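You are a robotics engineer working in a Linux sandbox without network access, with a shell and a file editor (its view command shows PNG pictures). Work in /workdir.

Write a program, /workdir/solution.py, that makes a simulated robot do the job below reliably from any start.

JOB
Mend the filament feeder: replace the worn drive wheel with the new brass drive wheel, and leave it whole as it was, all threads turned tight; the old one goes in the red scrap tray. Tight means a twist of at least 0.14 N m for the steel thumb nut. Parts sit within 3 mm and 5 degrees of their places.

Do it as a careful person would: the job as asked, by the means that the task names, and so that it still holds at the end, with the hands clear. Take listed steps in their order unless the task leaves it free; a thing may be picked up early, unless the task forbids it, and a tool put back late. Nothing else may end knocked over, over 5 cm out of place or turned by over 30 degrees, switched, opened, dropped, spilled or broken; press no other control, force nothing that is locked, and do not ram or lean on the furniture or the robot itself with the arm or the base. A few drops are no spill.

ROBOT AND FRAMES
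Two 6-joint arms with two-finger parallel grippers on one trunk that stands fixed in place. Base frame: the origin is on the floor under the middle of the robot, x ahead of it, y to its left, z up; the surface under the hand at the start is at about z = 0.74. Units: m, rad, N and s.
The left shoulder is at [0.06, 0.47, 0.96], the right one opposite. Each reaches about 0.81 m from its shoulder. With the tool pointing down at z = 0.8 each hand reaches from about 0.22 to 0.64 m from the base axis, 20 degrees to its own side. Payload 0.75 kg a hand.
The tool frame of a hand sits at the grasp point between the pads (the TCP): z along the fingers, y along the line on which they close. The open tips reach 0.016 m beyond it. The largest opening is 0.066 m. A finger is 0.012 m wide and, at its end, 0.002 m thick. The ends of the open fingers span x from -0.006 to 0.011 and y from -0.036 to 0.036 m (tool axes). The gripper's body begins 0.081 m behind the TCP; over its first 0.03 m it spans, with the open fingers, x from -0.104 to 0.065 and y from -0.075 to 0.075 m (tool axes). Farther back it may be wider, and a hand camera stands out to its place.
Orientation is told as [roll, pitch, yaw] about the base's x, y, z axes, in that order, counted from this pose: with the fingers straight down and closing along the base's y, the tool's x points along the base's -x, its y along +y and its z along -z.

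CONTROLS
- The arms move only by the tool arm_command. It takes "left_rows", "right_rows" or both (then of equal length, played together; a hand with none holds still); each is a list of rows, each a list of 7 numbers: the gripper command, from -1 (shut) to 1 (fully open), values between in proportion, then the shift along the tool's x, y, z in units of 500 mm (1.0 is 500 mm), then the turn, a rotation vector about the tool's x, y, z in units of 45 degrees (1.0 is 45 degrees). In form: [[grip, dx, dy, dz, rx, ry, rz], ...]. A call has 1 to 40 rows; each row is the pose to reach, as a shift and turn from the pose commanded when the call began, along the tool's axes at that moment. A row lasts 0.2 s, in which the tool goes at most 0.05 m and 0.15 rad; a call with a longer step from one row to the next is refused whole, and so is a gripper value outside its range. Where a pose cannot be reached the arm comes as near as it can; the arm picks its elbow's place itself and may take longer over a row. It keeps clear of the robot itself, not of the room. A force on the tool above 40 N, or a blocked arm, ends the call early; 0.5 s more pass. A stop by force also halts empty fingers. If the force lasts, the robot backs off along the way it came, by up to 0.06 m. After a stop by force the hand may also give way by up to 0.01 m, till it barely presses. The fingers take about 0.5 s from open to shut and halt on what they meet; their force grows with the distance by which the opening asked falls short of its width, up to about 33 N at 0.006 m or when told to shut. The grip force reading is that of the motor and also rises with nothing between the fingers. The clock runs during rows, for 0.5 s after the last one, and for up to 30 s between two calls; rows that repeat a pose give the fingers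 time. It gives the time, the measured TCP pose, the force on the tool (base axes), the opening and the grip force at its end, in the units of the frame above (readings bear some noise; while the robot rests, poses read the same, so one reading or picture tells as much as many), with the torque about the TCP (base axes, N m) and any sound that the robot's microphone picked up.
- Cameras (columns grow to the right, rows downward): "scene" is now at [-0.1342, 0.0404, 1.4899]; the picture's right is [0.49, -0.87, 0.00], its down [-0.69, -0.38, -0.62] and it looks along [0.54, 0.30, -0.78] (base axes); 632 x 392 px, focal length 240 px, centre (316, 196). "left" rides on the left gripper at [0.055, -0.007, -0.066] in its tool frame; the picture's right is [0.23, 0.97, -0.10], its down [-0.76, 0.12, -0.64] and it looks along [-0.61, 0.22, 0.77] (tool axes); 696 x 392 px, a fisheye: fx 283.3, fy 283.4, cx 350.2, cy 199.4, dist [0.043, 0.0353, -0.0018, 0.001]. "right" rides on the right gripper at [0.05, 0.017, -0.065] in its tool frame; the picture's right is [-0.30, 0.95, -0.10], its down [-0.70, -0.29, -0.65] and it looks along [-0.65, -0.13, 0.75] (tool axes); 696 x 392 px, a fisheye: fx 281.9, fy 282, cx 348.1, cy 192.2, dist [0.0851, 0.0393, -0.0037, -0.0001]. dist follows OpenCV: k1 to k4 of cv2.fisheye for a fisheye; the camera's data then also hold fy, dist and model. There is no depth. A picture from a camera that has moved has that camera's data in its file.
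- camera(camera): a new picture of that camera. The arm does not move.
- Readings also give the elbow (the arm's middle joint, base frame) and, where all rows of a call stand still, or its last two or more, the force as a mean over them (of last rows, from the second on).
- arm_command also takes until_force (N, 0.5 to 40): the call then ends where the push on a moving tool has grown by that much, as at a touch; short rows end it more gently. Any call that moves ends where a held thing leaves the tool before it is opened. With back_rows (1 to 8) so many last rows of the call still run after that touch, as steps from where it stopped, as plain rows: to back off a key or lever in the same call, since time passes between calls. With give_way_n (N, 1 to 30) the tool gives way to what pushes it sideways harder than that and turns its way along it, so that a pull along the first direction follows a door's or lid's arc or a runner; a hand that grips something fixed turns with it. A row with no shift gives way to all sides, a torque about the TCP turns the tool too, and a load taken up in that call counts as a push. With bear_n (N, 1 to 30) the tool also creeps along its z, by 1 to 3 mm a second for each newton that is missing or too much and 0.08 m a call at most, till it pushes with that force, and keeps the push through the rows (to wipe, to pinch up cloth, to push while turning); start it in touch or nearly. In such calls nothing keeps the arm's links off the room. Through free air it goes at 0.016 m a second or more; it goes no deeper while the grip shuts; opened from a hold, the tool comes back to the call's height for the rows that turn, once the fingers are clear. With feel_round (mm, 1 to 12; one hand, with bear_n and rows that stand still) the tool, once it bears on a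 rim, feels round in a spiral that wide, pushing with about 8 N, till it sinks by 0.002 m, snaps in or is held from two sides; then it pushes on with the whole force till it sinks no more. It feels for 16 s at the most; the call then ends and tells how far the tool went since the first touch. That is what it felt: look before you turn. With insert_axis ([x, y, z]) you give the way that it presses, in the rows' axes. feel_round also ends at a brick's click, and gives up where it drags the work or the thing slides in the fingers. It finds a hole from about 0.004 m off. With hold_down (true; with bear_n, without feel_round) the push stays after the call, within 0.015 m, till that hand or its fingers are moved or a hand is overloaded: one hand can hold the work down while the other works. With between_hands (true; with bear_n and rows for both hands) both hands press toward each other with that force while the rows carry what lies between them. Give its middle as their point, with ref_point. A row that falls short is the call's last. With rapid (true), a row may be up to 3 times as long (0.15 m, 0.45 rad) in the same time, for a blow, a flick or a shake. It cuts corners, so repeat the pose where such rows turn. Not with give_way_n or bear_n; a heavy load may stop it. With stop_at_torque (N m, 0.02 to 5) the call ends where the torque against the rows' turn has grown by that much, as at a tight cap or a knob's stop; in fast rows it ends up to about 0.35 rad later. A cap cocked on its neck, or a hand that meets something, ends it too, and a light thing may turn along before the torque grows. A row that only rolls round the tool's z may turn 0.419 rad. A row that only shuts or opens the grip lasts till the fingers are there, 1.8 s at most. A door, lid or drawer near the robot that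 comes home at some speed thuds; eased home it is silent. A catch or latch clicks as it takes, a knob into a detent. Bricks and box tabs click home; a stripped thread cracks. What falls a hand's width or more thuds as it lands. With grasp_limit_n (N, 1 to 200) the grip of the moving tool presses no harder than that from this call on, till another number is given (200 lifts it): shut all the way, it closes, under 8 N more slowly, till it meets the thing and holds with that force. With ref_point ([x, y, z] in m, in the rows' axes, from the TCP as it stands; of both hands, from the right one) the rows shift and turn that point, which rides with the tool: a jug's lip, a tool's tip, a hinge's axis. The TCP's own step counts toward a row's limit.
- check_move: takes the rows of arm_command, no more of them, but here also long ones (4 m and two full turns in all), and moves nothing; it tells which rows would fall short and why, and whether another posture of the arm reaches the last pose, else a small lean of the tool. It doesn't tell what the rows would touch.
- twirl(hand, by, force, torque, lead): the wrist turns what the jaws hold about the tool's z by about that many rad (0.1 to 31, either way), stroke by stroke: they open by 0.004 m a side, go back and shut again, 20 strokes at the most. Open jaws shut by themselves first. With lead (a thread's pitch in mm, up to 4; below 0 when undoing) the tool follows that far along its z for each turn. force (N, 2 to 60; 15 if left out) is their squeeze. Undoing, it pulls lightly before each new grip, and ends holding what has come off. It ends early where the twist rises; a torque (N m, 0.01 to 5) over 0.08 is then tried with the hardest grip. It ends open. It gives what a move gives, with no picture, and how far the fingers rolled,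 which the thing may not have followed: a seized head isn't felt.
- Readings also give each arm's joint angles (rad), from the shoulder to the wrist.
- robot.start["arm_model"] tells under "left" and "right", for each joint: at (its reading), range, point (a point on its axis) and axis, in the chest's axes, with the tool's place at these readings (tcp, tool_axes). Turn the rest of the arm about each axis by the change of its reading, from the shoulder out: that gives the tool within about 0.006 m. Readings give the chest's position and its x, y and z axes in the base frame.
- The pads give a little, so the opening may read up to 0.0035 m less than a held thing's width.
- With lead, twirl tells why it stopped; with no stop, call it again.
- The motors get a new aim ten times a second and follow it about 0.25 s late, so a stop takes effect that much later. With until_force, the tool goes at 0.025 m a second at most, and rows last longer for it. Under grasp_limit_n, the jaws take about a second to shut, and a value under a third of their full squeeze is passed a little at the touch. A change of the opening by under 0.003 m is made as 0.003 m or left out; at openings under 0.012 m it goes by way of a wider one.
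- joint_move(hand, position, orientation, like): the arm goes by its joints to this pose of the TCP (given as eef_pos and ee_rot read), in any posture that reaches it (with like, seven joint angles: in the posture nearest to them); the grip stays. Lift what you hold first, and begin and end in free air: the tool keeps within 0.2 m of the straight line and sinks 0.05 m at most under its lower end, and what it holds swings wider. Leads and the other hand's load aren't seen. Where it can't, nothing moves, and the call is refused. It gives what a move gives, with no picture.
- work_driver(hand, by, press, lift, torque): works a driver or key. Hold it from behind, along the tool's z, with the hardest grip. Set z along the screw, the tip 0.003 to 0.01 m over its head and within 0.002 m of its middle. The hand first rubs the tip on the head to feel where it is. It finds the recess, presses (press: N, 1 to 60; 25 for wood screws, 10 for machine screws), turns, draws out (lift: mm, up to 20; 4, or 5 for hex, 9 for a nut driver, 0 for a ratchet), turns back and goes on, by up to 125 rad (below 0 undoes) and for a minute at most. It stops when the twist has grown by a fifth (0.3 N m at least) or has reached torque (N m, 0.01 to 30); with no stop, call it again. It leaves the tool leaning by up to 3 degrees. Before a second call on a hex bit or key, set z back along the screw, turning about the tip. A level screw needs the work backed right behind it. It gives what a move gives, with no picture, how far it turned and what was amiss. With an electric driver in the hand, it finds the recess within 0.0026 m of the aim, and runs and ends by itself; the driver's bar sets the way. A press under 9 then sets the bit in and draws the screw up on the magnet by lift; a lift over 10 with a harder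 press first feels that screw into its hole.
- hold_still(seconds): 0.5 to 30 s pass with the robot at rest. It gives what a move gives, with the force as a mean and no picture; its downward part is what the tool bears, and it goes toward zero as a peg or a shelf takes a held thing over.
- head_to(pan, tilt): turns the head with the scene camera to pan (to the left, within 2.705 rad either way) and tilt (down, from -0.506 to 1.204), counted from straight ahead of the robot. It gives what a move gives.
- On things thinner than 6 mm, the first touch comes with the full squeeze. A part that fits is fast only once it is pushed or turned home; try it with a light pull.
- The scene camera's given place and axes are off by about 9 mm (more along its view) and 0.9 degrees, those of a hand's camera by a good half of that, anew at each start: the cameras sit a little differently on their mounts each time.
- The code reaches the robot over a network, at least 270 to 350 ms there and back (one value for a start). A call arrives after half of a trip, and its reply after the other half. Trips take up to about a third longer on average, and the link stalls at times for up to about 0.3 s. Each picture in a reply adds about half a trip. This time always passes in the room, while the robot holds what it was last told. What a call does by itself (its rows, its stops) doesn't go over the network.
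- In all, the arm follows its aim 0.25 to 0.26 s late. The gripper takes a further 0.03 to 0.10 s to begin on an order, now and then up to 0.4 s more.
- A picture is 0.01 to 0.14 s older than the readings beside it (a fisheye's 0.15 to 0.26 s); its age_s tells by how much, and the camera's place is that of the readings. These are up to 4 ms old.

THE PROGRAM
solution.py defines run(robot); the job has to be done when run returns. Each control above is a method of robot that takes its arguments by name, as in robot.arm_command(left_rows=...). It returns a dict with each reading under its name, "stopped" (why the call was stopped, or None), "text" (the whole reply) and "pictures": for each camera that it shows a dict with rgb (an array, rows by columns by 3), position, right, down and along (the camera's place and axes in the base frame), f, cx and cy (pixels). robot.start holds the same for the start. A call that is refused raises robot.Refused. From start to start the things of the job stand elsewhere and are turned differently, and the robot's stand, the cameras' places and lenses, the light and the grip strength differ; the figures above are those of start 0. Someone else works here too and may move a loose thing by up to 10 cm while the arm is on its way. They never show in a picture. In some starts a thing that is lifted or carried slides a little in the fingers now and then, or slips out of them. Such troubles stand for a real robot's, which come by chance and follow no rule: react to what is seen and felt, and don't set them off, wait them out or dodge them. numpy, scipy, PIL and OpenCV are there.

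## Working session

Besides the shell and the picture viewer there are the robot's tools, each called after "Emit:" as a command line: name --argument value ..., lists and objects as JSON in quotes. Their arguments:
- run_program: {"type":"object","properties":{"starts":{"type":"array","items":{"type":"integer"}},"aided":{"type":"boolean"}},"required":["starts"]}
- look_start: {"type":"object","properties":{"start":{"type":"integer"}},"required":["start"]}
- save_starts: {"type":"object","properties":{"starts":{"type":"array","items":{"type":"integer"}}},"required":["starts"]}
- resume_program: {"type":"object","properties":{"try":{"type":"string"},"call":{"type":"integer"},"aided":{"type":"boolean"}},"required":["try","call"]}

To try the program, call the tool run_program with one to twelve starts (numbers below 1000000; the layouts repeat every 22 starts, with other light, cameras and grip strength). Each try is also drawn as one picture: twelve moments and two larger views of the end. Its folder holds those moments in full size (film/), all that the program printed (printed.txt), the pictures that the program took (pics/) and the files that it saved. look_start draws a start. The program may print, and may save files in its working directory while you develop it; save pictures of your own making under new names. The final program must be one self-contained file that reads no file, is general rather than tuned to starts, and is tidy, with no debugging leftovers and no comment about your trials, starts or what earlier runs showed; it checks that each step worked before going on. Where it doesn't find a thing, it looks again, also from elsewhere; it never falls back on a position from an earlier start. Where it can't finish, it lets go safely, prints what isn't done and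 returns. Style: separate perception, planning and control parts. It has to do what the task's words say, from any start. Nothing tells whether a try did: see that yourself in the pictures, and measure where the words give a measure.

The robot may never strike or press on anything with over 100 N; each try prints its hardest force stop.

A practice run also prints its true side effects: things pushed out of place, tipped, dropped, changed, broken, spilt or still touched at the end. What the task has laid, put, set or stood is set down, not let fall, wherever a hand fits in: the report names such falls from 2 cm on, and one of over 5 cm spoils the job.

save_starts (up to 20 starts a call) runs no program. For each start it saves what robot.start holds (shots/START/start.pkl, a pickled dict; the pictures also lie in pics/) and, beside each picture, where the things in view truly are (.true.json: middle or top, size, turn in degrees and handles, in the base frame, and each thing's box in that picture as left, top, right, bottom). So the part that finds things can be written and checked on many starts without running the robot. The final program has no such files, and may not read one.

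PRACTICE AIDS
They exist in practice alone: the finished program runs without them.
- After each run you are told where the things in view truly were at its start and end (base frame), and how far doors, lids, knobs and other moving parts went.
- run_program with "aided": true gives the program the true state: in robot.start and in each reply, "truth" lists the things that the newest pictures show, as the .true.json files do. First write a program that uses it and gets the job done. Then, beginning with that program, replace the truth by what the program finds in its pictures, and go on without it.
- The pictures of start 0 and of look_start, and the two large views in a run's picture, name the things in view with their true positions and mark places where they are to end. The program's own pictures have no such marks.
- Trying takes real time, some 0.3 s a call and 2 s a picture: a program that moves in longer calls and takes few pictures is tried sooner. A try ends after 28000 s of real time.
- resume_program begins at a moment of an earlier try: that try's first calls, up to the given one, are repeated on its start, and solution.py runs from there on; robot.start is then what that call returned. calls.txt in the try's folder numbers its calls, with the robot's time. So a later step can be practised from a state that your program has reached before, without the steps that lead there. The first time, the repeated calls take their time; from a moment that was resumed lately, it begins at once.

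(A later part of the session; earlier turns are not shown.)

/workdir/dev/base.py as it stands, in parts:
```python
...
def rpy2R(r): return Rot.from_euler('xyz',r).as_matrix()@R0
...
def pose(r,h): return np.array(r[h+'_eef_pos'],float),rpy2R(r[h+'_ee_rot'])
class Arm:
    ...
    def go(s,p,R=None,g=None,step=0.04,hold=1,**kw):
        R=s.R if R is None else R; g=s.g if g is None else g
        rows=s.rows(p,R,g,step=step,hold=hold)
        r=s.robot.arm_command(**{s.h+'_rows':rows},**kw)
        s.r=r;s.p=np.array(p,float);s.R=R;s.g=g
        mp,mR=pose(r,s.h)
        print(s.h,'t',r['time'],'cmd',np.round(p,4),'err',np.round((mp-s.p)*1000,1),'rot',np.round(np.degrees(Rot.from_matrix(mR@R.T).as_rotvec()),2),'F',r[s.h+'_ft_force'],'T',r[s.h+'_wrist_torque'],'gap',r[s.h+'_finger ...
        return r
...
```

View /tmp/m.png

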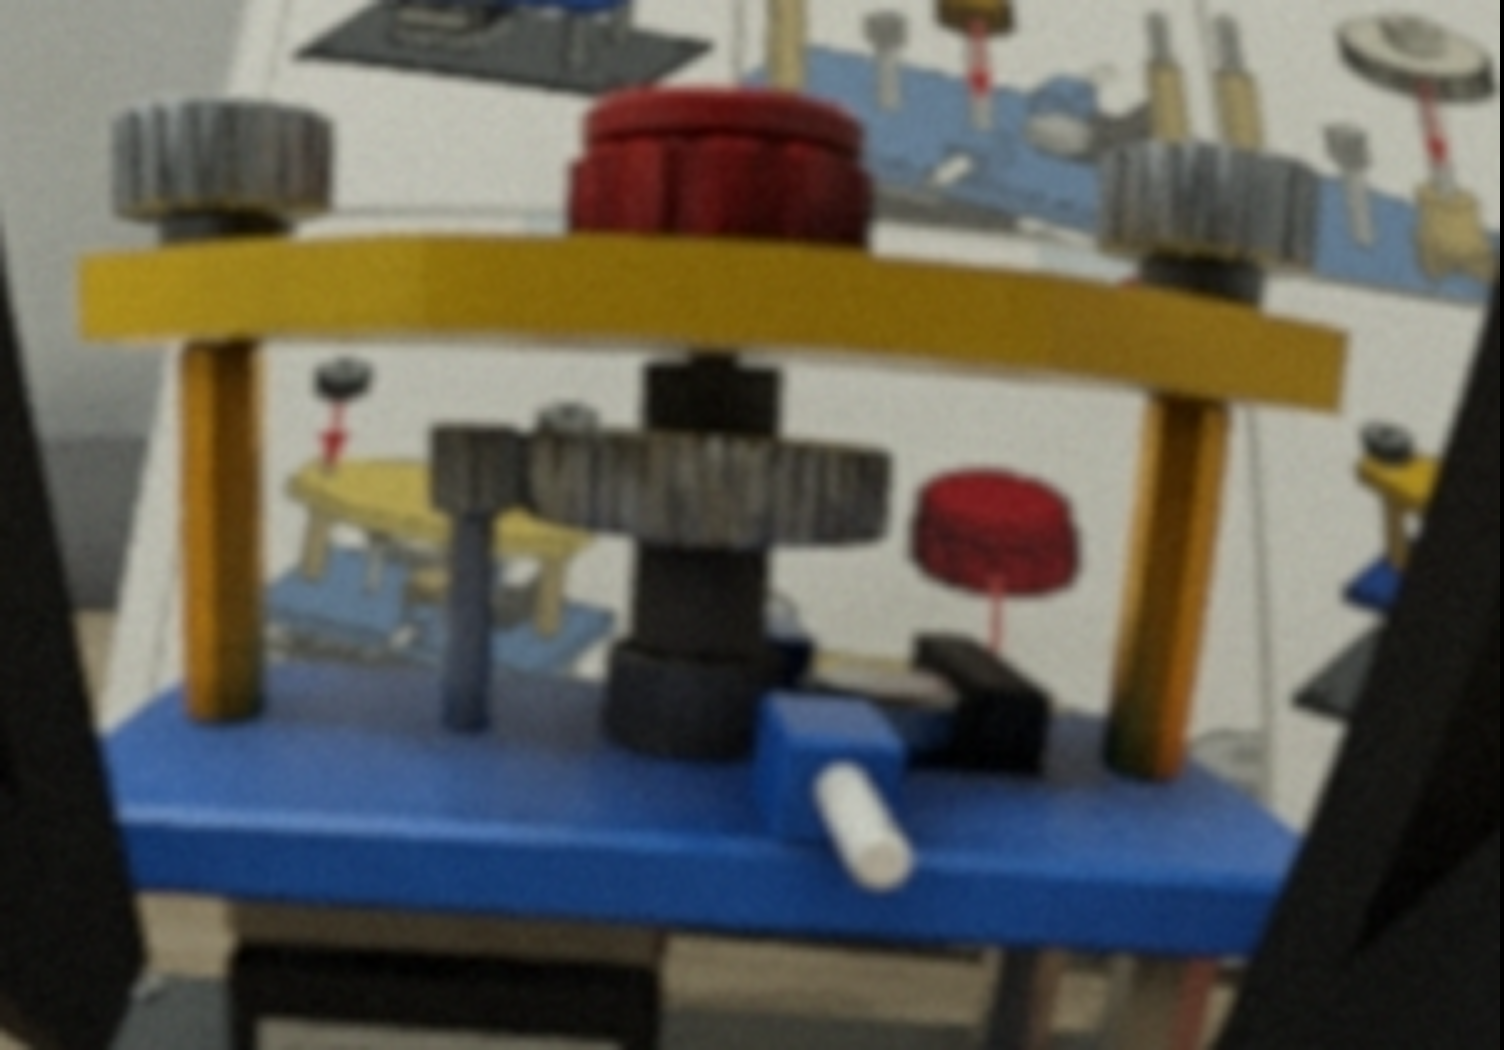

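View /tmp/m2.png

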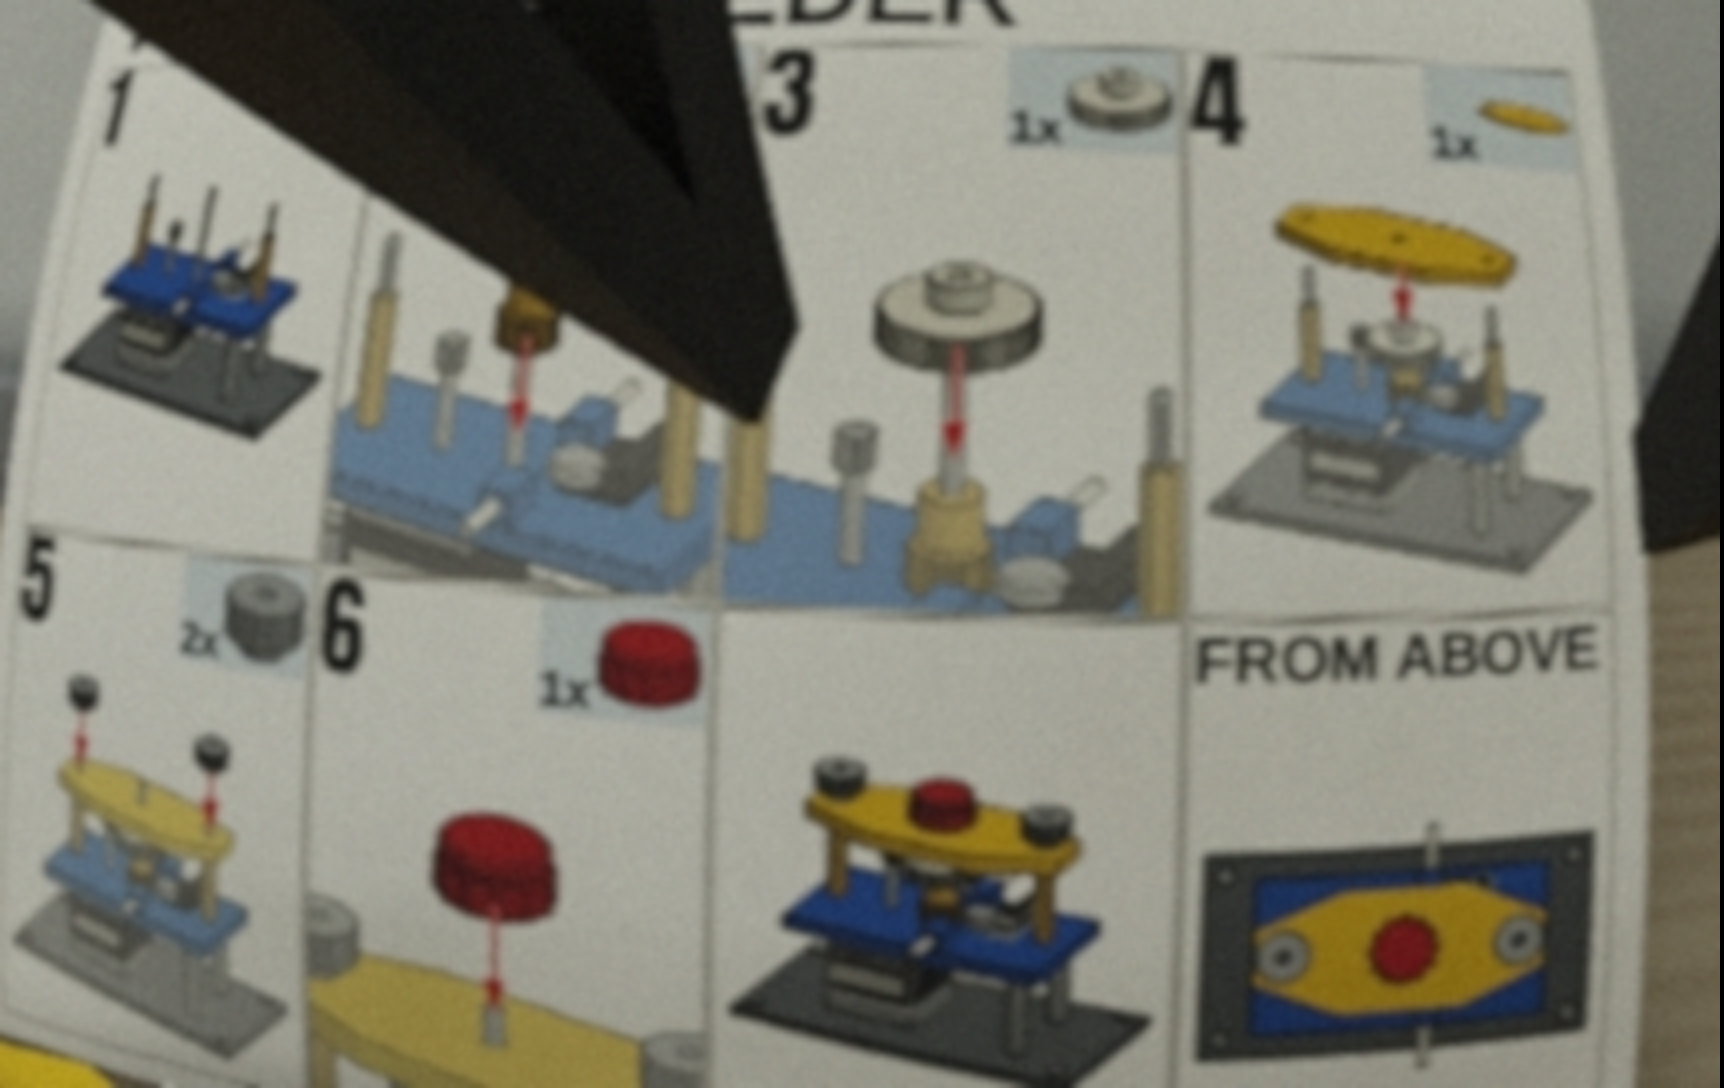

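```bash
cd /workdir; cat > dev/e2.py <<'E'
def run(robot):
    L=Arm(robot,'left')
    def show(r):
        mp,mR=pose(r,'left'); print('   t',r['time'],np.round((mp-L.p)*1000,1),np.round(np.degrees(Rot.from_matrix(mR@L.R.T).as_rotvec()),2),r['left_joint angles'],r['left_ft_force'])
    R=rpy2R([0,0,0])
    P=np.array([0.479,0.228,0.90])
    L.go(P,R)
    for i in range(4): show(robot.hold_still(seconds=1.0))
    L.go(P+[0,0,0.04],R)
    for i in range(3): show(robot.hold_still(seconds=1.0))
    for i in range(3): L.go(L.p,R,hold=3)
    L.go(P,R)
    for ax in range(3):
        print('axis',ax)
        for d in [2]*7+[-2]*12+[2]*5:
            e=np.zeros(3);e[ax]=d/1000
            L.go(L.p+e,R,hold=0); print('      q',L.r['left_joint angles'],L.r['left_eef_pos'])
E
cat dev/base.py dev/e2.py > solution.py
```

```text
(no output)
```

Emit:
run_program --starts '[0]'

```text
start 0: the program ran to its end; ended at 98 s after 85 calls; force stops 0; side effects: none; picture: runs/003_start0/film.png
truly, at the start (base frame, m): brass drive wheel middle [0.405, 0.305, 0.751], turned -143.0 degrees; white gear middle [0.479, 0.228, 0.824], turned -83.0 degrees; feeder cover middle [0.479, 0.228, 0.837], turned -83.0 degrees; steel thumb nut middle [0.474, 0.275, 0.848], turned 58.0 degrees; steel thumb nut middle [0.485, 0.18, 0.849], turned 144.0 degrees; red hand wheel middle [0.479, 0.228, 0.849], turned -83.0 degrees; worn drive wheel middle [0.479, 0.228, 0.805], turned -83.0 degrees; scrap top [0.434, 0.068, 0.744], turned -68.0 degrees; red scrap tray middle [0.434, 0.068, 0.752], turned -68.0 degrees; leaflet middle [0.658, 0.133, 0.871], turned -88.0 degrees
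truly, at the end (base frame, m): brass drive wheel middle [0.405, 0.305, 0.751], turned -143.0 degrees; white gear middle [0.479, 0.228, 0.824], turned -83.0 degrees; feeder cover middle [0.479, 0.228, 0.837], turned -83.0 degrees; steel thumb nut middle [0.474, 0.275, 0.848], turned 58.0 degrees; steel thumb nut middle [0.485, 0.18, 0.849], turned 144.0 degrees; red hand wheel middle [0.479, 0.228, 0.849], turned -83.0 degrees; worn drive wheel middle [0.479, 0.228, 0.805], turned -83.0 degrees; scrap top [0.434, 0.068, 0.744], turned -68.0 degrees; leaflet middle [0.658, 0.133, 0.871], turned -88.0 degrees; red scrap tray middle [0.434, 0.068, 0.752], turned -68.0 degrees
0.524, 0.0, 1.356, -0.005, 1.272, 0.529] [0.4797, 0.2269, 0.8988]
left t 87.4 cmd [0.479 0.228 0.9  ] err [ 1.2 -1.4 -1.7] rot [ 0.4   0.17 -0.  ] F [3.2, -2.5, 0.2] T [0.01, 0.11, 0.08] gap 0.066 None []
      q [0.527, 0.524, 0.0, 1.358, -0.005, 1.267, 0.529] [0.4802, 0.2266, 0.8983]
left t 88.4 cmd [0.479 0.228 0.898] err [ 1.2 -1.6 -0.6] rot [ 0.4   0.17 -0.  ] F [1.7, -2.0, 1.3] T [0.01, 0.09, 0.08] gap 0.066 None []
      q [0.527, 0.524, 0.0, 1.361, -0.005, 1.264, 0.529] [0.4802, 0.2264, 0.8974]
left t 89.5 cmd [0.479 0.228 0.896] err [ 1.  -1.6 -0.1] rot [ 0.4   0.11 -0.  ] F [2.5, -2.0, 2.0] T [0.01, 0.12, 0.12] gap 0.066 None []
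      q [0.527, 0.524, 0.0, 1.365, -0.005, 1.257, 0.529] [0.48, 0.2264, 0.8959]
left t 90.5 cmd [0.479 0.228 0.894] err [ 1.4 -1.7  1. ] rot [ 0.29 -0.06  0.  ] F [1.5, -2.4, 1.0] T [0.0, 0.08, 0.07] gap 0.066 None []
      q [0.527, 0.524, 0.0, 1.368, -0.005, 1.251, 0.529] [0.4804, 0.2263, 0.895]
left t 91.5 cmd [0.479 0.228 0.892] err [ 1.4 -1.9  2.1] rot [ 0.17 -0.06  0.  ] F [1.7, -1.2, 1.9] T [0.02, 0.04, 0.06] gap 0.066 None []
      q [0.527, 0.524, 0.0, 1.374, -0.005, 1.244, 0.529] [0.4804, 0.2261, 0.8941]
left t 92.6 cmd [0.479 0.228 0.89 ] err [ 1.3 -1.6  2.9] rot [ 0.17 -0.17  0.  ] F [1.1, -1.5, 1.4] T [0.0, 0.1, 0.06] gap 0.066 None []
      q [0.527, 0.524, 0.0, 1.377, -0.005, 1.239, 0.529] [0.4803, 0.2264, 0.8929]
left t 93.6 cmd [0.479 0.228 0.892] err [ 1.1 -1.5  0.9] rot [ 0.17 -0.17  0.  ] F [1.3, 0.3, 1.0] T [-0.11, -0.04, 0.06] gap 0.066 None []
      q [0.527, 0.524, 0.0, 1.377, -0.005, 1.241, 0.529] [0.4801, 0.2265, 0.8929]
left t 94.6 cmd [0.479 0.228 0.894] err [ 0.7 -1.  -1.2] rot [0.29 0.   0.  ] F [-1.0, 0.0, 0.0] T [-0.06, -0.07, 0.05] gap 0.066 None []
      q [0.527, 0.524, 0.0, 1.377, -0.005, 1.244, 0.529] [0.4797, 0.227, 0.8928]
left t 95.7 cmd [0.479 0.228 0.896] err [-0.6 -0.6 -3.3] rot [ 0.52  0.34 -0.  ] F [-1.0, -0.7, -0.1] T [-0.08, -0.02, 0.05] gap 0.066 None []
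      q [0.527, 0.524, 0.0, 1.377, -0.005, 1.251, 0.529] [0.4784, 0.2274, 0.8927]
left t 96.7 cmd [0.479 0.228 0.898] err [-1.6  0.2 -5.2] rot [ 0.69  0.69 -0.  ] F [-3.3, 1.2, -1.6] T [-0.06, -0.02, 0.07] gap 0.066 None []
      q [0.527, 0.524, 0.0, 1.377, -0.005, 1.257, 0.529] [0.4774, 0.2282, 0.8928]
left t 97.7 cmd [0.479 0.228 0.9  ] err [-2.7  0.5 -7.2] rot [ 0.8   0.92 -0.01] F [-1.4, 1.1, -0.8] T [-0.09, -0.02, 0.03] gap 0.066 None []
      q [0.527, 0.524, 0.0, 1.377, -0.005, 1.262, 0.529] [0.4763, 0.2285, 0.8928]
```

```bash
cd /workdir; d=$(ls -d runs/* | tail -1); sed -e 's/gap 0.066 None \[\]//' -e 's/T \[[^]]*\]//' $d/printed.txt | awk '/^      q/{printf "%s", $0; next}{printf "\n%s",$0}' | cut -c1-200
```

```text
left t 2.5 cmd [0.479 0.228 0.9  ] err [-0.7  3.6 -0.9] rot [ 0.63  0.52 -0.12] F [-5.6, 4.2, -0.3]  
   t 4.3 [-0.6  3.6 -0.8] [ 0.63  0.52 -0.12] [0.52, 0.513, 0.0, 1.374, -0.003, 1.269, 0.518] [-5.1, 4.4, -0.9]
   t 6.1 [-0.6  3.6 -0.8] [ 0.63  0.52 -0.12] [0.52, 0.513, 0.0, 1.374, -0.003, 1.269, 0.518] [-6.1, 3.6, -0.3]
   t 7.9 [-0.6  3.6 -0.8] [ 0.63  0.52 -0.12] [0.52, 0.513, 0.0, 1.374, -0.003, 1.269, 0.518] [-5.3, 3.5, -0.6]
   t 9.8 [-0.6  3.6 -0.8] [ 0.63  0.52 -0.12] [0.52, 0.513, 0.0, 1.374, -0.003, 1.269, 0.518] [-5.7, 3.8, -0.6]
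left t 11.2 cmd [0.479 0.228 0.94 ] err [ -0.2   3.5 -12.9] rot [ 1.2   1.49 -0.02] F [-0.4, 0.7, -1.7]  
   t 13.0 [ -0.2   3.5 -12.9] [ 1.2   1.6  -0.02] [0.52, 0.503, 0.0, 1.297, -0.003, 1.379, 0.52] [-0.7, 0.6, -2.9]
   t 14.8 [ -0.2   3.5 -12.9] [ 1.2   1.6  -0.02] [0.52, 0.503, 0.0, 1.297, -0.003, 1.379, 0.52] [-0.6, 0.0, -3.0]
   t 16.6 [ -0.2   3.5 -12.9] [ 1.2   1.6  -0.02] [0.52, 0.503, 0.0, 1.297, -0.003, 1.379, 0.52] [-0.7, -0.1, -3.0]
left t 18.3 cmd [0.479 0.228 0.94 ] err [ -0.2   3.5 -12.9] rot [ 1.2   1.6  -0.02] F [-0.1, 0.0, -3.1]  
left t 19.9 cmd [0.479 0.228 0.94 ] err [ -0.2   3.5 -12.8] rot [ 1.2   1.6  -0.02] F [-0.6, 0.2, -2.1]  
left t 21.6 cmd [0.479 0.228 0.94 ] err [ -0.2   3.4 -12.8] rot [ 1.2   1.6  -0.02] F [-0.8, 0.1, -4.4]  
left t 23.1 cmd [0.479 0.228 0.9  ] err [3.4 1.5 4.3] rot [ 0.11 -0.29  0.  ] F [0.8, -1.0, 1.8]  
axis 0
left t 24.2 cmd [0.481 0.228 0.9  ] err [1.1 1.6 2. ] rot [ 0.29 -0.11  0.  ] F [-1.2, 1.4, 0.7]        q [0.52, 0.517, 0.0, 1.358, -0.003, 1.269, 0.52] [0.4821, 0.2296, 0.902]
left t 25.2 cmd [0.483 0.228 0.9  ] err [-1.3  1.8 -0.7] rot [ 0.52  0.29 -0.  ] F [-5.8, 2.0, -0.4]        q [0.52, 0.522, 0.0, 1.358, -0.003, 1.271, 0.52] [0.4817, 0.2298, 0.8993]
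left t 26.2 cmd [0.485 0.228 0.9  ] err [-2.2  1.1 -1.7] rot [ 0.52  0.4  -0.  ] F [-6.2, 3.3, -0.7]        q [0.52, 0.529, 0.0, 1.349, -0.003, 1.274, 0.52] [0.4828, 0.2291, 0.8983]
left t 27.3 cmd [0.487 0.228 0.9  ] err [-2.6  0.  -1.8] rot [ 0.52  0.29 -0.  ] F [-5.7, 2.6, -0.5]        q [0.52, 0.536, 0.0, 1.339, -0.003, 1.278, 0.52] [0.4844, 0.228, 0.8982]
left t 28.4 cmd [0.489 0.228 0.9  ] err [-2.6 -0.3 -1.4] rot [ 0.52  0.29 -0.  ] F [-6.3, 2.7, -1.2]        q [0.518, 0.541, 0.0, 1.328, -0.003, 1.283, 0.52] [0.4864, 0.2277, 0.8986]
left t 29.4 cmd [0.491 0.228 0.9  ] err [-3.  -0.3 -1.8] rot [0.52 0.29 0.11] F [-6.8, 2.6, -1.0]        q [0.517, 0.546, 0.0, 1.319, -0.003, 1.286, 0.518] [0.488, 0.2277, 0.8982]
left t 30.4 cmd [0.493 0.228 0.9  ] err [-2.5  0.2 -1. ] rot [0.52 0.4  0.11] F [-5.8, 3.6, -0.9]        q [0.513, 0.553, 0.0, 1.306, -0.003, 1.293, 0.517] [0.4905, 0.2282, 0.899]
left t 31.4 cmd [0.491 0.228 0.9  ] err [-0.3  0.1 -1. ] rot [0.52 0.29 0.11] F [-0.4, -1.0, 1.6]        q [0.513, 0.553, 0.0, 1.306, -0.003, 1.292, 0.517] [0.4907, 0.2281, 0.899]
left t 32.5 cmd [0.489 0.228 0.9  ] err [ 1.7  0.1 -2. ] rot [0.52 0.29 0.11] F [2.7, -2.2, 1.2]        q [0.513, 0.553, 0.0, 1.309, -0.003, 1.288, 0.517] [0.4907, 0.2281, 0.898]
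left t 33.5 cmd [0.487 0.228 0.9  ] err [ 2.3  0.8 -4.1] rot [0.63 0.52 0.05] F [4.3, -2.8, 0.4]        q [0.513, 0.553, 0.0, 1.318, -0.003, 1.285, 0.517] [0.4893, 0.2288, 0.8959]
left t 34.5 cmd [0.485 0.228 0.9  ] err [ 2.8  1.8 -6.5] rot [0.69 0.69 0.05] F [6.1, -2.6, 0.0]        q [0.513, 0.553, 0.0, 1.325, -0.003, 1.281, 0.517] [0.4878, 0.2298, 0.8935]
left t 35.5 cmd [0.483 0.228 0.9  ] err [ 2.8  2.6 -8.7] rot [0.8  0.92 0.11] F [7.9, -2.9, -0.8]        q [0.513, 0.552, 0.0, 1.337, -0.003, 1.276, 0.517] [0.4858, 0.2306, 0.8913]
left t 36.6 cmd [0.481 0.228 0.9  ] err [ 3.   2.6 -8.3] rot [0.8  0.92 0.11] F [7.4, -4.5, -1.2]        q [0.515, 0.545, 0.0, 1.346, -0.003, 1.272, 0.517] [0.484, 0.2306, 0.8917]
left t 37.6 cmd [0.479 0.228 0.9  ] err [ 2.5  2.8 -9.1] rot [0.92 0.97 0.11] F [6.7, -4.1, -0.7]        q [0.518, 0.539, 0.0, 1.358, -0.003, 1.267, 0.52] [0.4815, 0.2308, 0.8909]
left t 38.6 cmd [0.477 0.228 0.9  ] err [ 2.7  3.5 -8.5] rot [0.92 0.97 0.11] F [7.5, -3.5, -0.7]        q [0.518, 0.532, 0.0, 1.368, -0.003, 1.264, 0.52] [0.4797, 0.2315, 0.8915]
left t 39.7 cmd [0.475 0.228 0.9  ] err [ 2.9  2.5 -9.1] rot [ 0.92  0.97 -0.01] F [7.3, -3.7, -1.0]        q [0.522, 0.529, 0.0, 1.375, -0.005, 1.26, 0.524] [0.4779, 0.2305, 0.8909]
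left t 40.7 cmd [0.473 0.228 0.9  ] err [ 2.   3.  -8.2] rot [ 0.8   0.92 -0.01] F [6.0, -1.8, -1.5]        q [0.524, 0.518, 0.0, 1.391, -0.005, 1.255, 0.525] [0.475, 0.231, 0.8918]
left t 41.8 cmd [0.471 0.228 0.9  ] err [ 3.   3.2 -8. ] rot [ 0.8   0.92 -0.01] F [6.9, -3.9, 0.2]        q [0.525, 0.515, 0.0, 1.398, -0.005, 1.251, 0.525] [0.474, 0.2312, 0.892]
left t 42.8 cmd [0.469 0.228 0.9  ] err [ 3.2  2.8 -8.1] rot [ 0.8   0.92 -0.01] F [7.3, -4.2, -0.1]        q [0.527, 0.51, 0.0, 1.407, -0.005, 1.248, 0.529] [0.4722, 0.2308, 0.8919]
left t 43.9 cmd [0.471 0.228 0.9  ] err [ 1.2  2.8 -8.1] rot [ 0.8   0.92 -0.01] F [3.9, -1.5, -0.4]        q [0.527, 0.51, 0.0, 1.407, -0.005, 1.248, 0.529] [0.4722, 0.2308, 0.8919]
left t 44.9 cmd [0.473 0.228 0.9  ] err [-1.2  3.  -8.1] rot [ 0.92  0.97 -0.01] F [-1.8, 0.8, -2.3]        q [0.527, 0.51, 0.0, 1.407, -0.005, 1.25, 0.529] [0.4718, 0.231, 0.8919]
left t 45.9 cmd [0.475 0.228 0.9  ] err [-1.5  2.1 -5.8] rot [ 0.69  0.69 -0.  ] F [-3.4, 2.7, -1.5]        q [0.527, 0.51, 0.0, 1.398, -0.005, 1.251, 0.529] [0.4735, 0.2301, 0.8942]
left t 47.0 cmd [0.477 0.228 0.9  ] err [-2.7  1.4 -4.2] rot [ 0.69  0.63 -0.  ] F [-5.3, 3.0, -0.2]        q [0.527, 0.51, 0.0, 1.393, -0.005, 1.257, 0.529] [0.4743, 0.2294, 0.8958]
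left t 48.0 cmd [0.479 0.228 0.9  ] err [-2.6  0.4 -1.5] rot [ 0.52  0.29 -0.  ] F [-5.4, 3.1, 0.6]        q [0.527, 0.511, 0.0, 1.379, -0.005, 1.262, 0.529] [0.4764, 0.2284, 0.8985]
axis 1
left t 49.0 cmd [0.479 0.23  0.9  ] err [-1.8 -1.1 -1.2] rot [ 0.52  0.29 -0.  ] F [-2.9, 0.7, -0.4]        q [0.525, 0.513, 0.0, 1.377, -0.005, 1.262, 0.527] [0.4772, 0.2289, 0.8988]
left t 50.1 cmd [0.479 0.232 0.9  ] err [-0.9 -1.7 -1.7] rot [ 0.52  0.29 -0.  ] F [-0.7, 0.1, 0.7]        q [0.522, 0.513, 0.0, 1.377, -0.005, 1.262, 0.524] [0.4781, 0.2303, 0.8983]
left t 51.1 cmd [0.479 0.234 0.9  ] err [ 0.9 -1.5 -1.5] rot [0.4  0.17 0.11] F [1.5, -0.3, 1.0]        q [0.517, 0.513, 0.0, 1.377, -0.005, 1.26, 0.52] [0.4799, 0.2325, 0.8985]
left t 52.1 cmd [0.479 0.236 0.9  ] err [ 0.9 -1.7 -2.6] rot [0.52 0.29 0.11] F [3.1, -3.1, 0.2]        q [0.513, 0.513, 0.0, 1.381, -0.005, 1.258, 0.517] [0.4799, 0.2343, 0.8974]
left t 53.2 cmd [0.479 0.238 0.9  ] err [ 0.1 -1.9 -4.4] rot [0.63 0.63 0.11] F [4.2, -2.7, 0.7]        q [0.511, 0.513, 0.0, 1.388, -0.005, 1.257, 0.513] [0.4791, 0.2361, 0.8956]
left t 54.2 cmd [0.479 0.24  0.9  ] err [ 0.2 -1.5 -6.3] rot [0.69 0.69 0.17] F [6.3, -2.9, 0.4]        q [0.506, 0.513, 0.0, 1.393, -0.005, 1.253, 0.51] [0.4792, 0.2385, 0.8937]
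left t 55.2 cmd [0.479 0.242 0.9  ] err [ 0.7 -2.2 -7.2] rot [0.69 0.69 0.11] F [5.5, -4.6, 0.4]        q [0.504, 0.513, 0.0, 1.396, -0.005, 1.25, 0.506] [0.4797, 0.2398, 0.8928]
left t 56.2 cmd [0.479 0.24  0.9  ] err [ 0.8 -0.  -7.3] rot [0.69 0.69 0.11] F [4.0, -2.5, 0.1]        q [0.503, 0.513, 0.0, 1.396, -0.005, 1.25, 0.506] [0.4798, 0.24, 0.8927]
left t 57.3 cmd [0.479 0.238 0.9  ] err [ 0.6  2.  -7.3] rot [0.69 0.8  0.11] F [1.5, -0.8, -1.2]        q [0.503, 0.513, 0.0, 1.398, -0.005, 1.251, 0.506] [0.4796, 0.24, 0.8927]
left t 58.4 cmd [0.479 0.236 0.9  ] err [ 0.2  4.2 -7.3] rot [0.8  0.92 0.11] F [-1.5, 1.3, -2.1]        q [0.504, 0.513, 0.0, 1.398, -0.005, 1.253, 0.506] [0.4792, 0.2402, 0.8927]
left t 59.4 cmd [0.479 0.234 0.9  ] err [ 0.   4.9 -5.9] rot [0.8  0.8  0.11] F [-2.8, 2.3, -1.6]        q [0.506, 0.513, 0.0, 1.393, -0.005, 1.257, 0.508] [0.479, 0.2389, 0.8941]
left t 60.5 cmd [0.479 0.232 0.9  ] err [ 0.3  5.3 -4.4] rot [0.69 0.69 0.11] F [-3.9, 2.0, -2.0]        q [0.508, 0.513, 0.0, 1.388, -0.005, 1.258, 0.511] [0.4793, 0.2373, 0.8956]
left t 61.5 cmd [0.479 0.23  0.9  ] err [-0.5  5.  -4.1] rot [0.69 0.57 0.11] F [-3.6, 3.0, -1.4]        q [0.513, 0.513, 0.0, 1.386, -0.005, 1.258, 0.515] [0.4785, 0.235, 0.8959]
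left t 62.5 cmd [0.479 0.228 0.9  ] err [ 0.8  5.2 -1.2] rot [0.52 0.29 0.11] F [-5.3, 3.5, -0.6]        q [0.515, 0.513, 0.0, 1.375, -0.005, 1.264, 0.517] [0.4798, 0.2332, 0.8988]
left t 63.6 cmd [0.479 0.226 0.9  ] err [-0.2  4.7 -1. ] rot [ 0.52  0.29 -0.  ] F [-6.0, 3.8, -0.7]        q [0.52, 0.513, 0.0, 1.372, -0.005, 1.265, 0.522] [0.4788, 0.2307, 0.899]
left t 64.6 cmd [0.479 0.224 0.9  ] err [ 0.1  4.3 -0.8] rot [ 0.52  0.29 -0.  ] F [-5.4, 3.5, -0.8]        q [0.525, 0.518, 0.0, 1.365, -0.005, 1.269, 0.525] [0.4791, 0.2283, 0.8992]
left t 65.6 cmd [0.479 0.222 0.9  ] err [ 0.4  5.1 -1.1] rot [ 0.52  0.29 -0.  ] F [-5.3, 4.3, -0.7]        q [0.527, 0.522, 0.0, 1.361, -0.005, 1.271, 0.529] [0.4794, 0.2271, 0.8989]
left t 66.6 cmd [0.479 0.22  0.9  ] err [ 0.1  4.7 -1.5] rot [ 0.52  0.29 -0.  ] F [-5.9, 3.3, -0.6]        q [0.532, 0.525, 0.0, 1.356, -0.005, 1.271, 0.532] [0.4791, 0.2247, 0.8985]
left t 67.7 cmd [0.479 0.218 0.9  ] err [ 0.5  5.6 -2. ] rot [0.52 0.4  0.11] F [-5.0, 3.6, 0.1]        q [0.532, 0.529, 0.0, 1.351, -0.005, 1.272, 0.534] [0.4795, 0.2236, 0.898]
left t 68.7 cmd [0.479 0.22  0.9  ] err [ 0.5  3.6 -2. ] rot [0.52 0.4  0.11] F [-3.1, 1.1, -0.2]        q [0.532, 0.529, 0.0, 1.351, -0.005, 1.272, 0.534] [0.4795, 0.2236, 0.898]
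left t 69.8 cmd [0.479 0.222 0.9  ] err [ 0.5  1.6 -2. ] rot [0.52 0.4  0.11] F [-1.5, 0.5, 0.2]        q [0.532, 0.529, 0.0, 1.351, -0.005, 1.272, 0.534] [0.4795, 0.2236, 0.898]
left t 70.8 cmd [0.479 0.224 0.9  ] err [ 0.6 -0.5 -2. ] rot [0.52 0.29 0.11] F [1.4, -0.3, 0.8]        q [0.532, 0.529, 0.0, 1.351, -0.005, 1.272, 0.534] [0.4796, 0.2235, 0.898]
left t 71.9 cmd [0.479 0.226 0.9  ] err [ 0.4 -2.2 -2.8] rot [0.52 0.4  0.11] F [3.9, -2.5, 1.7]        q [0.532, 0.529, 0.0, 1.353, -0.005, 1.269, 0.534] [0.4794, 0.2238, 0.8972]
left t 72.9 cmd [0.479 0.228 0.9  ] err [ 0.2 -2.1 -4.3] rot [0.63 0.52 0.11] F [3.9, -4.0, -0.3]        q [0.529, 0.529, 0.0, 1.358, -0.005, 1.267, 0.531] [0.4792, 0.2259, 0.8957]
axis 2
left t 73.9 cmd [0.479 0.228 0.902] err [ 0.6 -1.2 -6.3] rot [0.63 0.52 0.11] F [3.0, -3.6, -1.0]        q [0.527, 0.529, 0.0, 1.358, -0.005, 1.267, 0.529] [0.4796, 0.2268, 0.8957]
left t 75.0 cmd [0.479 0.228 0.904] err [-0.2 -0.6 -8.4] rot [0.8  0.8  0.11] F [1.7, -1.8, -1.6]        q [0.527, 0.529, 0.0, 1.358, -0.005, 1.274, 0.529] [0.4788, 0.2274, 0.8956]
left t 76.0 cmd [0.479 0.228 0.906] err [ -1.   -0.3 -10.3] rot [0.92 0.97 0.11] F [2.8, -1.8, -1.6]        q [0.527, 0.529, 0.0, 1.358, -0.005, 1.278, 0.529] [0.478, 0.2277, 0.8957]
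left t 77.0 cmd [0.479 0.228 0.908] err [ -2.1   0.3 -12.2] rot [1.09 1.43 0.1 ] F [0.5, -0.8, -2.5]        q [0.527, 0.529, 0.0, 1.36, -0.005, 1.285, 0.529] [0.4769, 0.2283, 0.8958]
left t 78.0 cmd [0.479 0.228 0.91 ] err [ -3.    0.9 -13.3] rot [1.2  1.49 0.1 ] F [-0.5, -0.6, -2.7]        q [0.527, 0.527, 0.0, 1.36, -0.005, 1.29, 0.529] [0.476, 0.2289, 0.8967]
left t 79.1 cmd [0.479 0.228 0.912] err [ -3.1   1.  -14. ] rot [1.32 1.61 0.1 ] F [-0.4, -1.0, -2.6]        q [0.527, 0.527, 0.0, 1.354, -0.005, 1.297, 0.529] [0.4759, 0.229, 0.898]
left t 80.2 cmd [0.479 0.228 0.914] err [ -2.8   0.9 -13.4] rot [1.2  1.61 0.1 ] F [0.0, -0.2, -3.3]        q [0.527, 0.524, 0.0, 1.351, -0.005, 1.302, 0.529] [0.4762, 0.2289, 0.9006]
left t 81.2 cmd [0.479 0.228 0.912] err [ -2.4   0.7 -11.4] rot [1.2  1.55 0.1 ] F [0.3, -1.2, -1.6]        q [0.527, 0.524, 0.0, 1.351, -0.005, 1.3, 0.529] [0.4766, 0.2287, 0.9006]
left t 82.2 cmd [0.479 0.228 0.91 ] err [-1.6 -0.1 -9.6] rot [0.97 1.2  0.1 ] F [3.2, -2.0, -1.3]        q [0.527, 0.524, 0.0, 1.351, -0.005, 1.293, 0.529] [0.4774, 0.2279, 0.9004]
left t 83.2 cmd [0.479 0.228 0.908] err [-0.3 -0.6 -7.5] rot [0.8  0.92 0.11] F [4.1, -2.4, 0.6]        q [0.527, 0.524, 0.0, 1.351, -0.005, 1.288, 0.529] [0.4787, 0.2274, 0.9005]
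left t 84.3 cmd [0.479 0.228 0.906] err [ 0.5 -1.1 -5.6] rot [0.69 0.57 0.05] F [5.5, -2.2, 0.9]        q [0.527, 0.524, 0.0, 1.351, -0.005, 1.283, 0.529] [0.4795, 0.2269, 0.9004]
left t 85.3 cmd [0.479 0.228 0.904] err [ 1.  -1.4 -3.6] rot [0.57 0.52 0.05] F [3.6, -2.5, 0.6]        q [0.527, 0.524, 0.0, 1.351, -0.005, 1.279, 0.529] [0.48, 0.2266, 0.9004]
left t 86.3 cmd [0.479 0.228 0.902] err [ 0.7 -1.1 -3.2] rot [ 0.57  0.4  -0.  ] F [2.7, -2.9, 0.0]        q [0.527, 0.524, 0.0, 1.356, -0.005, 1.272, 0.529] [0.4797, 0.2269, 0.8988]
left t 87.4 cmd [0.479 0.228 0.9  ] err [ 1.2 -1.4 -1.7] rot [ 0.4   0.17 -0.  ] F [3.2, -2.5, 0.2]        q [0.527, 0.524, 0.0, 1.358, -0.005, 1.267, 0.529] [0.4802, 0.2266, 0.8983]
left t 88.4 cmd [0.479 0.228 0.898] err [ 1.2 -1.6 -0.6] rot [ 0.4   0.17 -0.  ] F [1.7, -2.0, 1.3]        q [0.527, 0.524, 0.0, 1.361, -0.005, 1.264, 0.529] [0.4802, 0.2264, 0.8974]
left t 89.5 cmd [0.479 0.228 0.896] err [ 1.  -1.6 -0.1] rot [ 0.4   0.11 -0.  ] F [2.5, -2.0, 2.0]        q [0.527, 0.524, 0.0, 1.365, -0.005, 1.257, 0.529] [0.48, 0.2264, 0.8959]
left t 90.5 cmd [0.479 0.228 0.894] err [ 1.4 -1.7  1. ] rot [ 0.29 -0.06  0.  ] F [1.5, -2.4, 1.0]        q [0.527, 0.524, 0.0, 1.368, -0.005, 1.251, 0.529] [0.4804, 0.2263, 0.895]
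left t 91.5 cmd [0.479 0.228 0.892] err [ 1.4 -1.9  2.1] rot [ 0.17 -0.06  0.  ] F [1.7, -1.2, 1.9]        q [0.527, 0.524, 0.0, 1.374, -0.005, 1.244, 0.529] [0.4804, 0.2261, 0.8941]
left t 92.6 cmd [0.479 0.228 0.89 ] err [ 1.3 -1.6  2.9] rot [ 0.17 -0.17  0.  ] F [1.1, -1.5, 1.4]        q [0.527, 0.524, 0.0, 1.377, -0.005, 1.239, 0.529] [0.4803, 0.2264, 0.8929]
left t 93.6 cmd [0.479 0.228 0.892] err [ 1.1 -1.5  0.9] rot [ 0.17 -0.17  0.  ] F [1.3, 0.3, 1.0]        q [0.527, 0.524, 0.0, 1.377, -0.005, 1.241, 0.529] [0.4801, 0.2265, 0.8929]
left t 94.6 cmd [0.479 0.228 0.894] err [ 0.7 -1.  -1.2] rot [0.29 0.   0.  ] F [-1.0, 0.0, 0.0]        q [0.527, 0.524, 0.0, 1.377, -0.005, 1.244, 0.529] [0.4797, 0.227, 0.8928]
left t 95.7 cmd [0.479 0.228 0.896] err [-0.6 -0.6 -3.3] rot [ 0.52  0.34 -0.  ] F [-1.0, -0.7, -0.1]        q [0.527, 0.524, 0.0, 1.377, -0.005, 1.251, 0.529] [0.4784, 0.2274, 0.8927]
left t 96.7 cmd [0.479 0.228 0.898] err [-1.6  0.2 -5.2] rot [ 0.69  0.69 -0.  ] F [-3.3, 1.2, -1.6]        q [0.527, 0.524, 0.0, 1.377, -0.005, 1.257, 0.529] [0.4774, 0.2282, 0.8928]
left t 97.7 cmd [0.479 0.228 0.9  ] err [-2.7  0.5 -7.2] rot [ 0.8   0.92 -0.01] F [-1.4, 1.1, -0.8]        q [0.527, 0.524, 0.0, 1.377, -0.005, 1.262, 0.529] [0.4763, 0.2285, 0.8928]
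```

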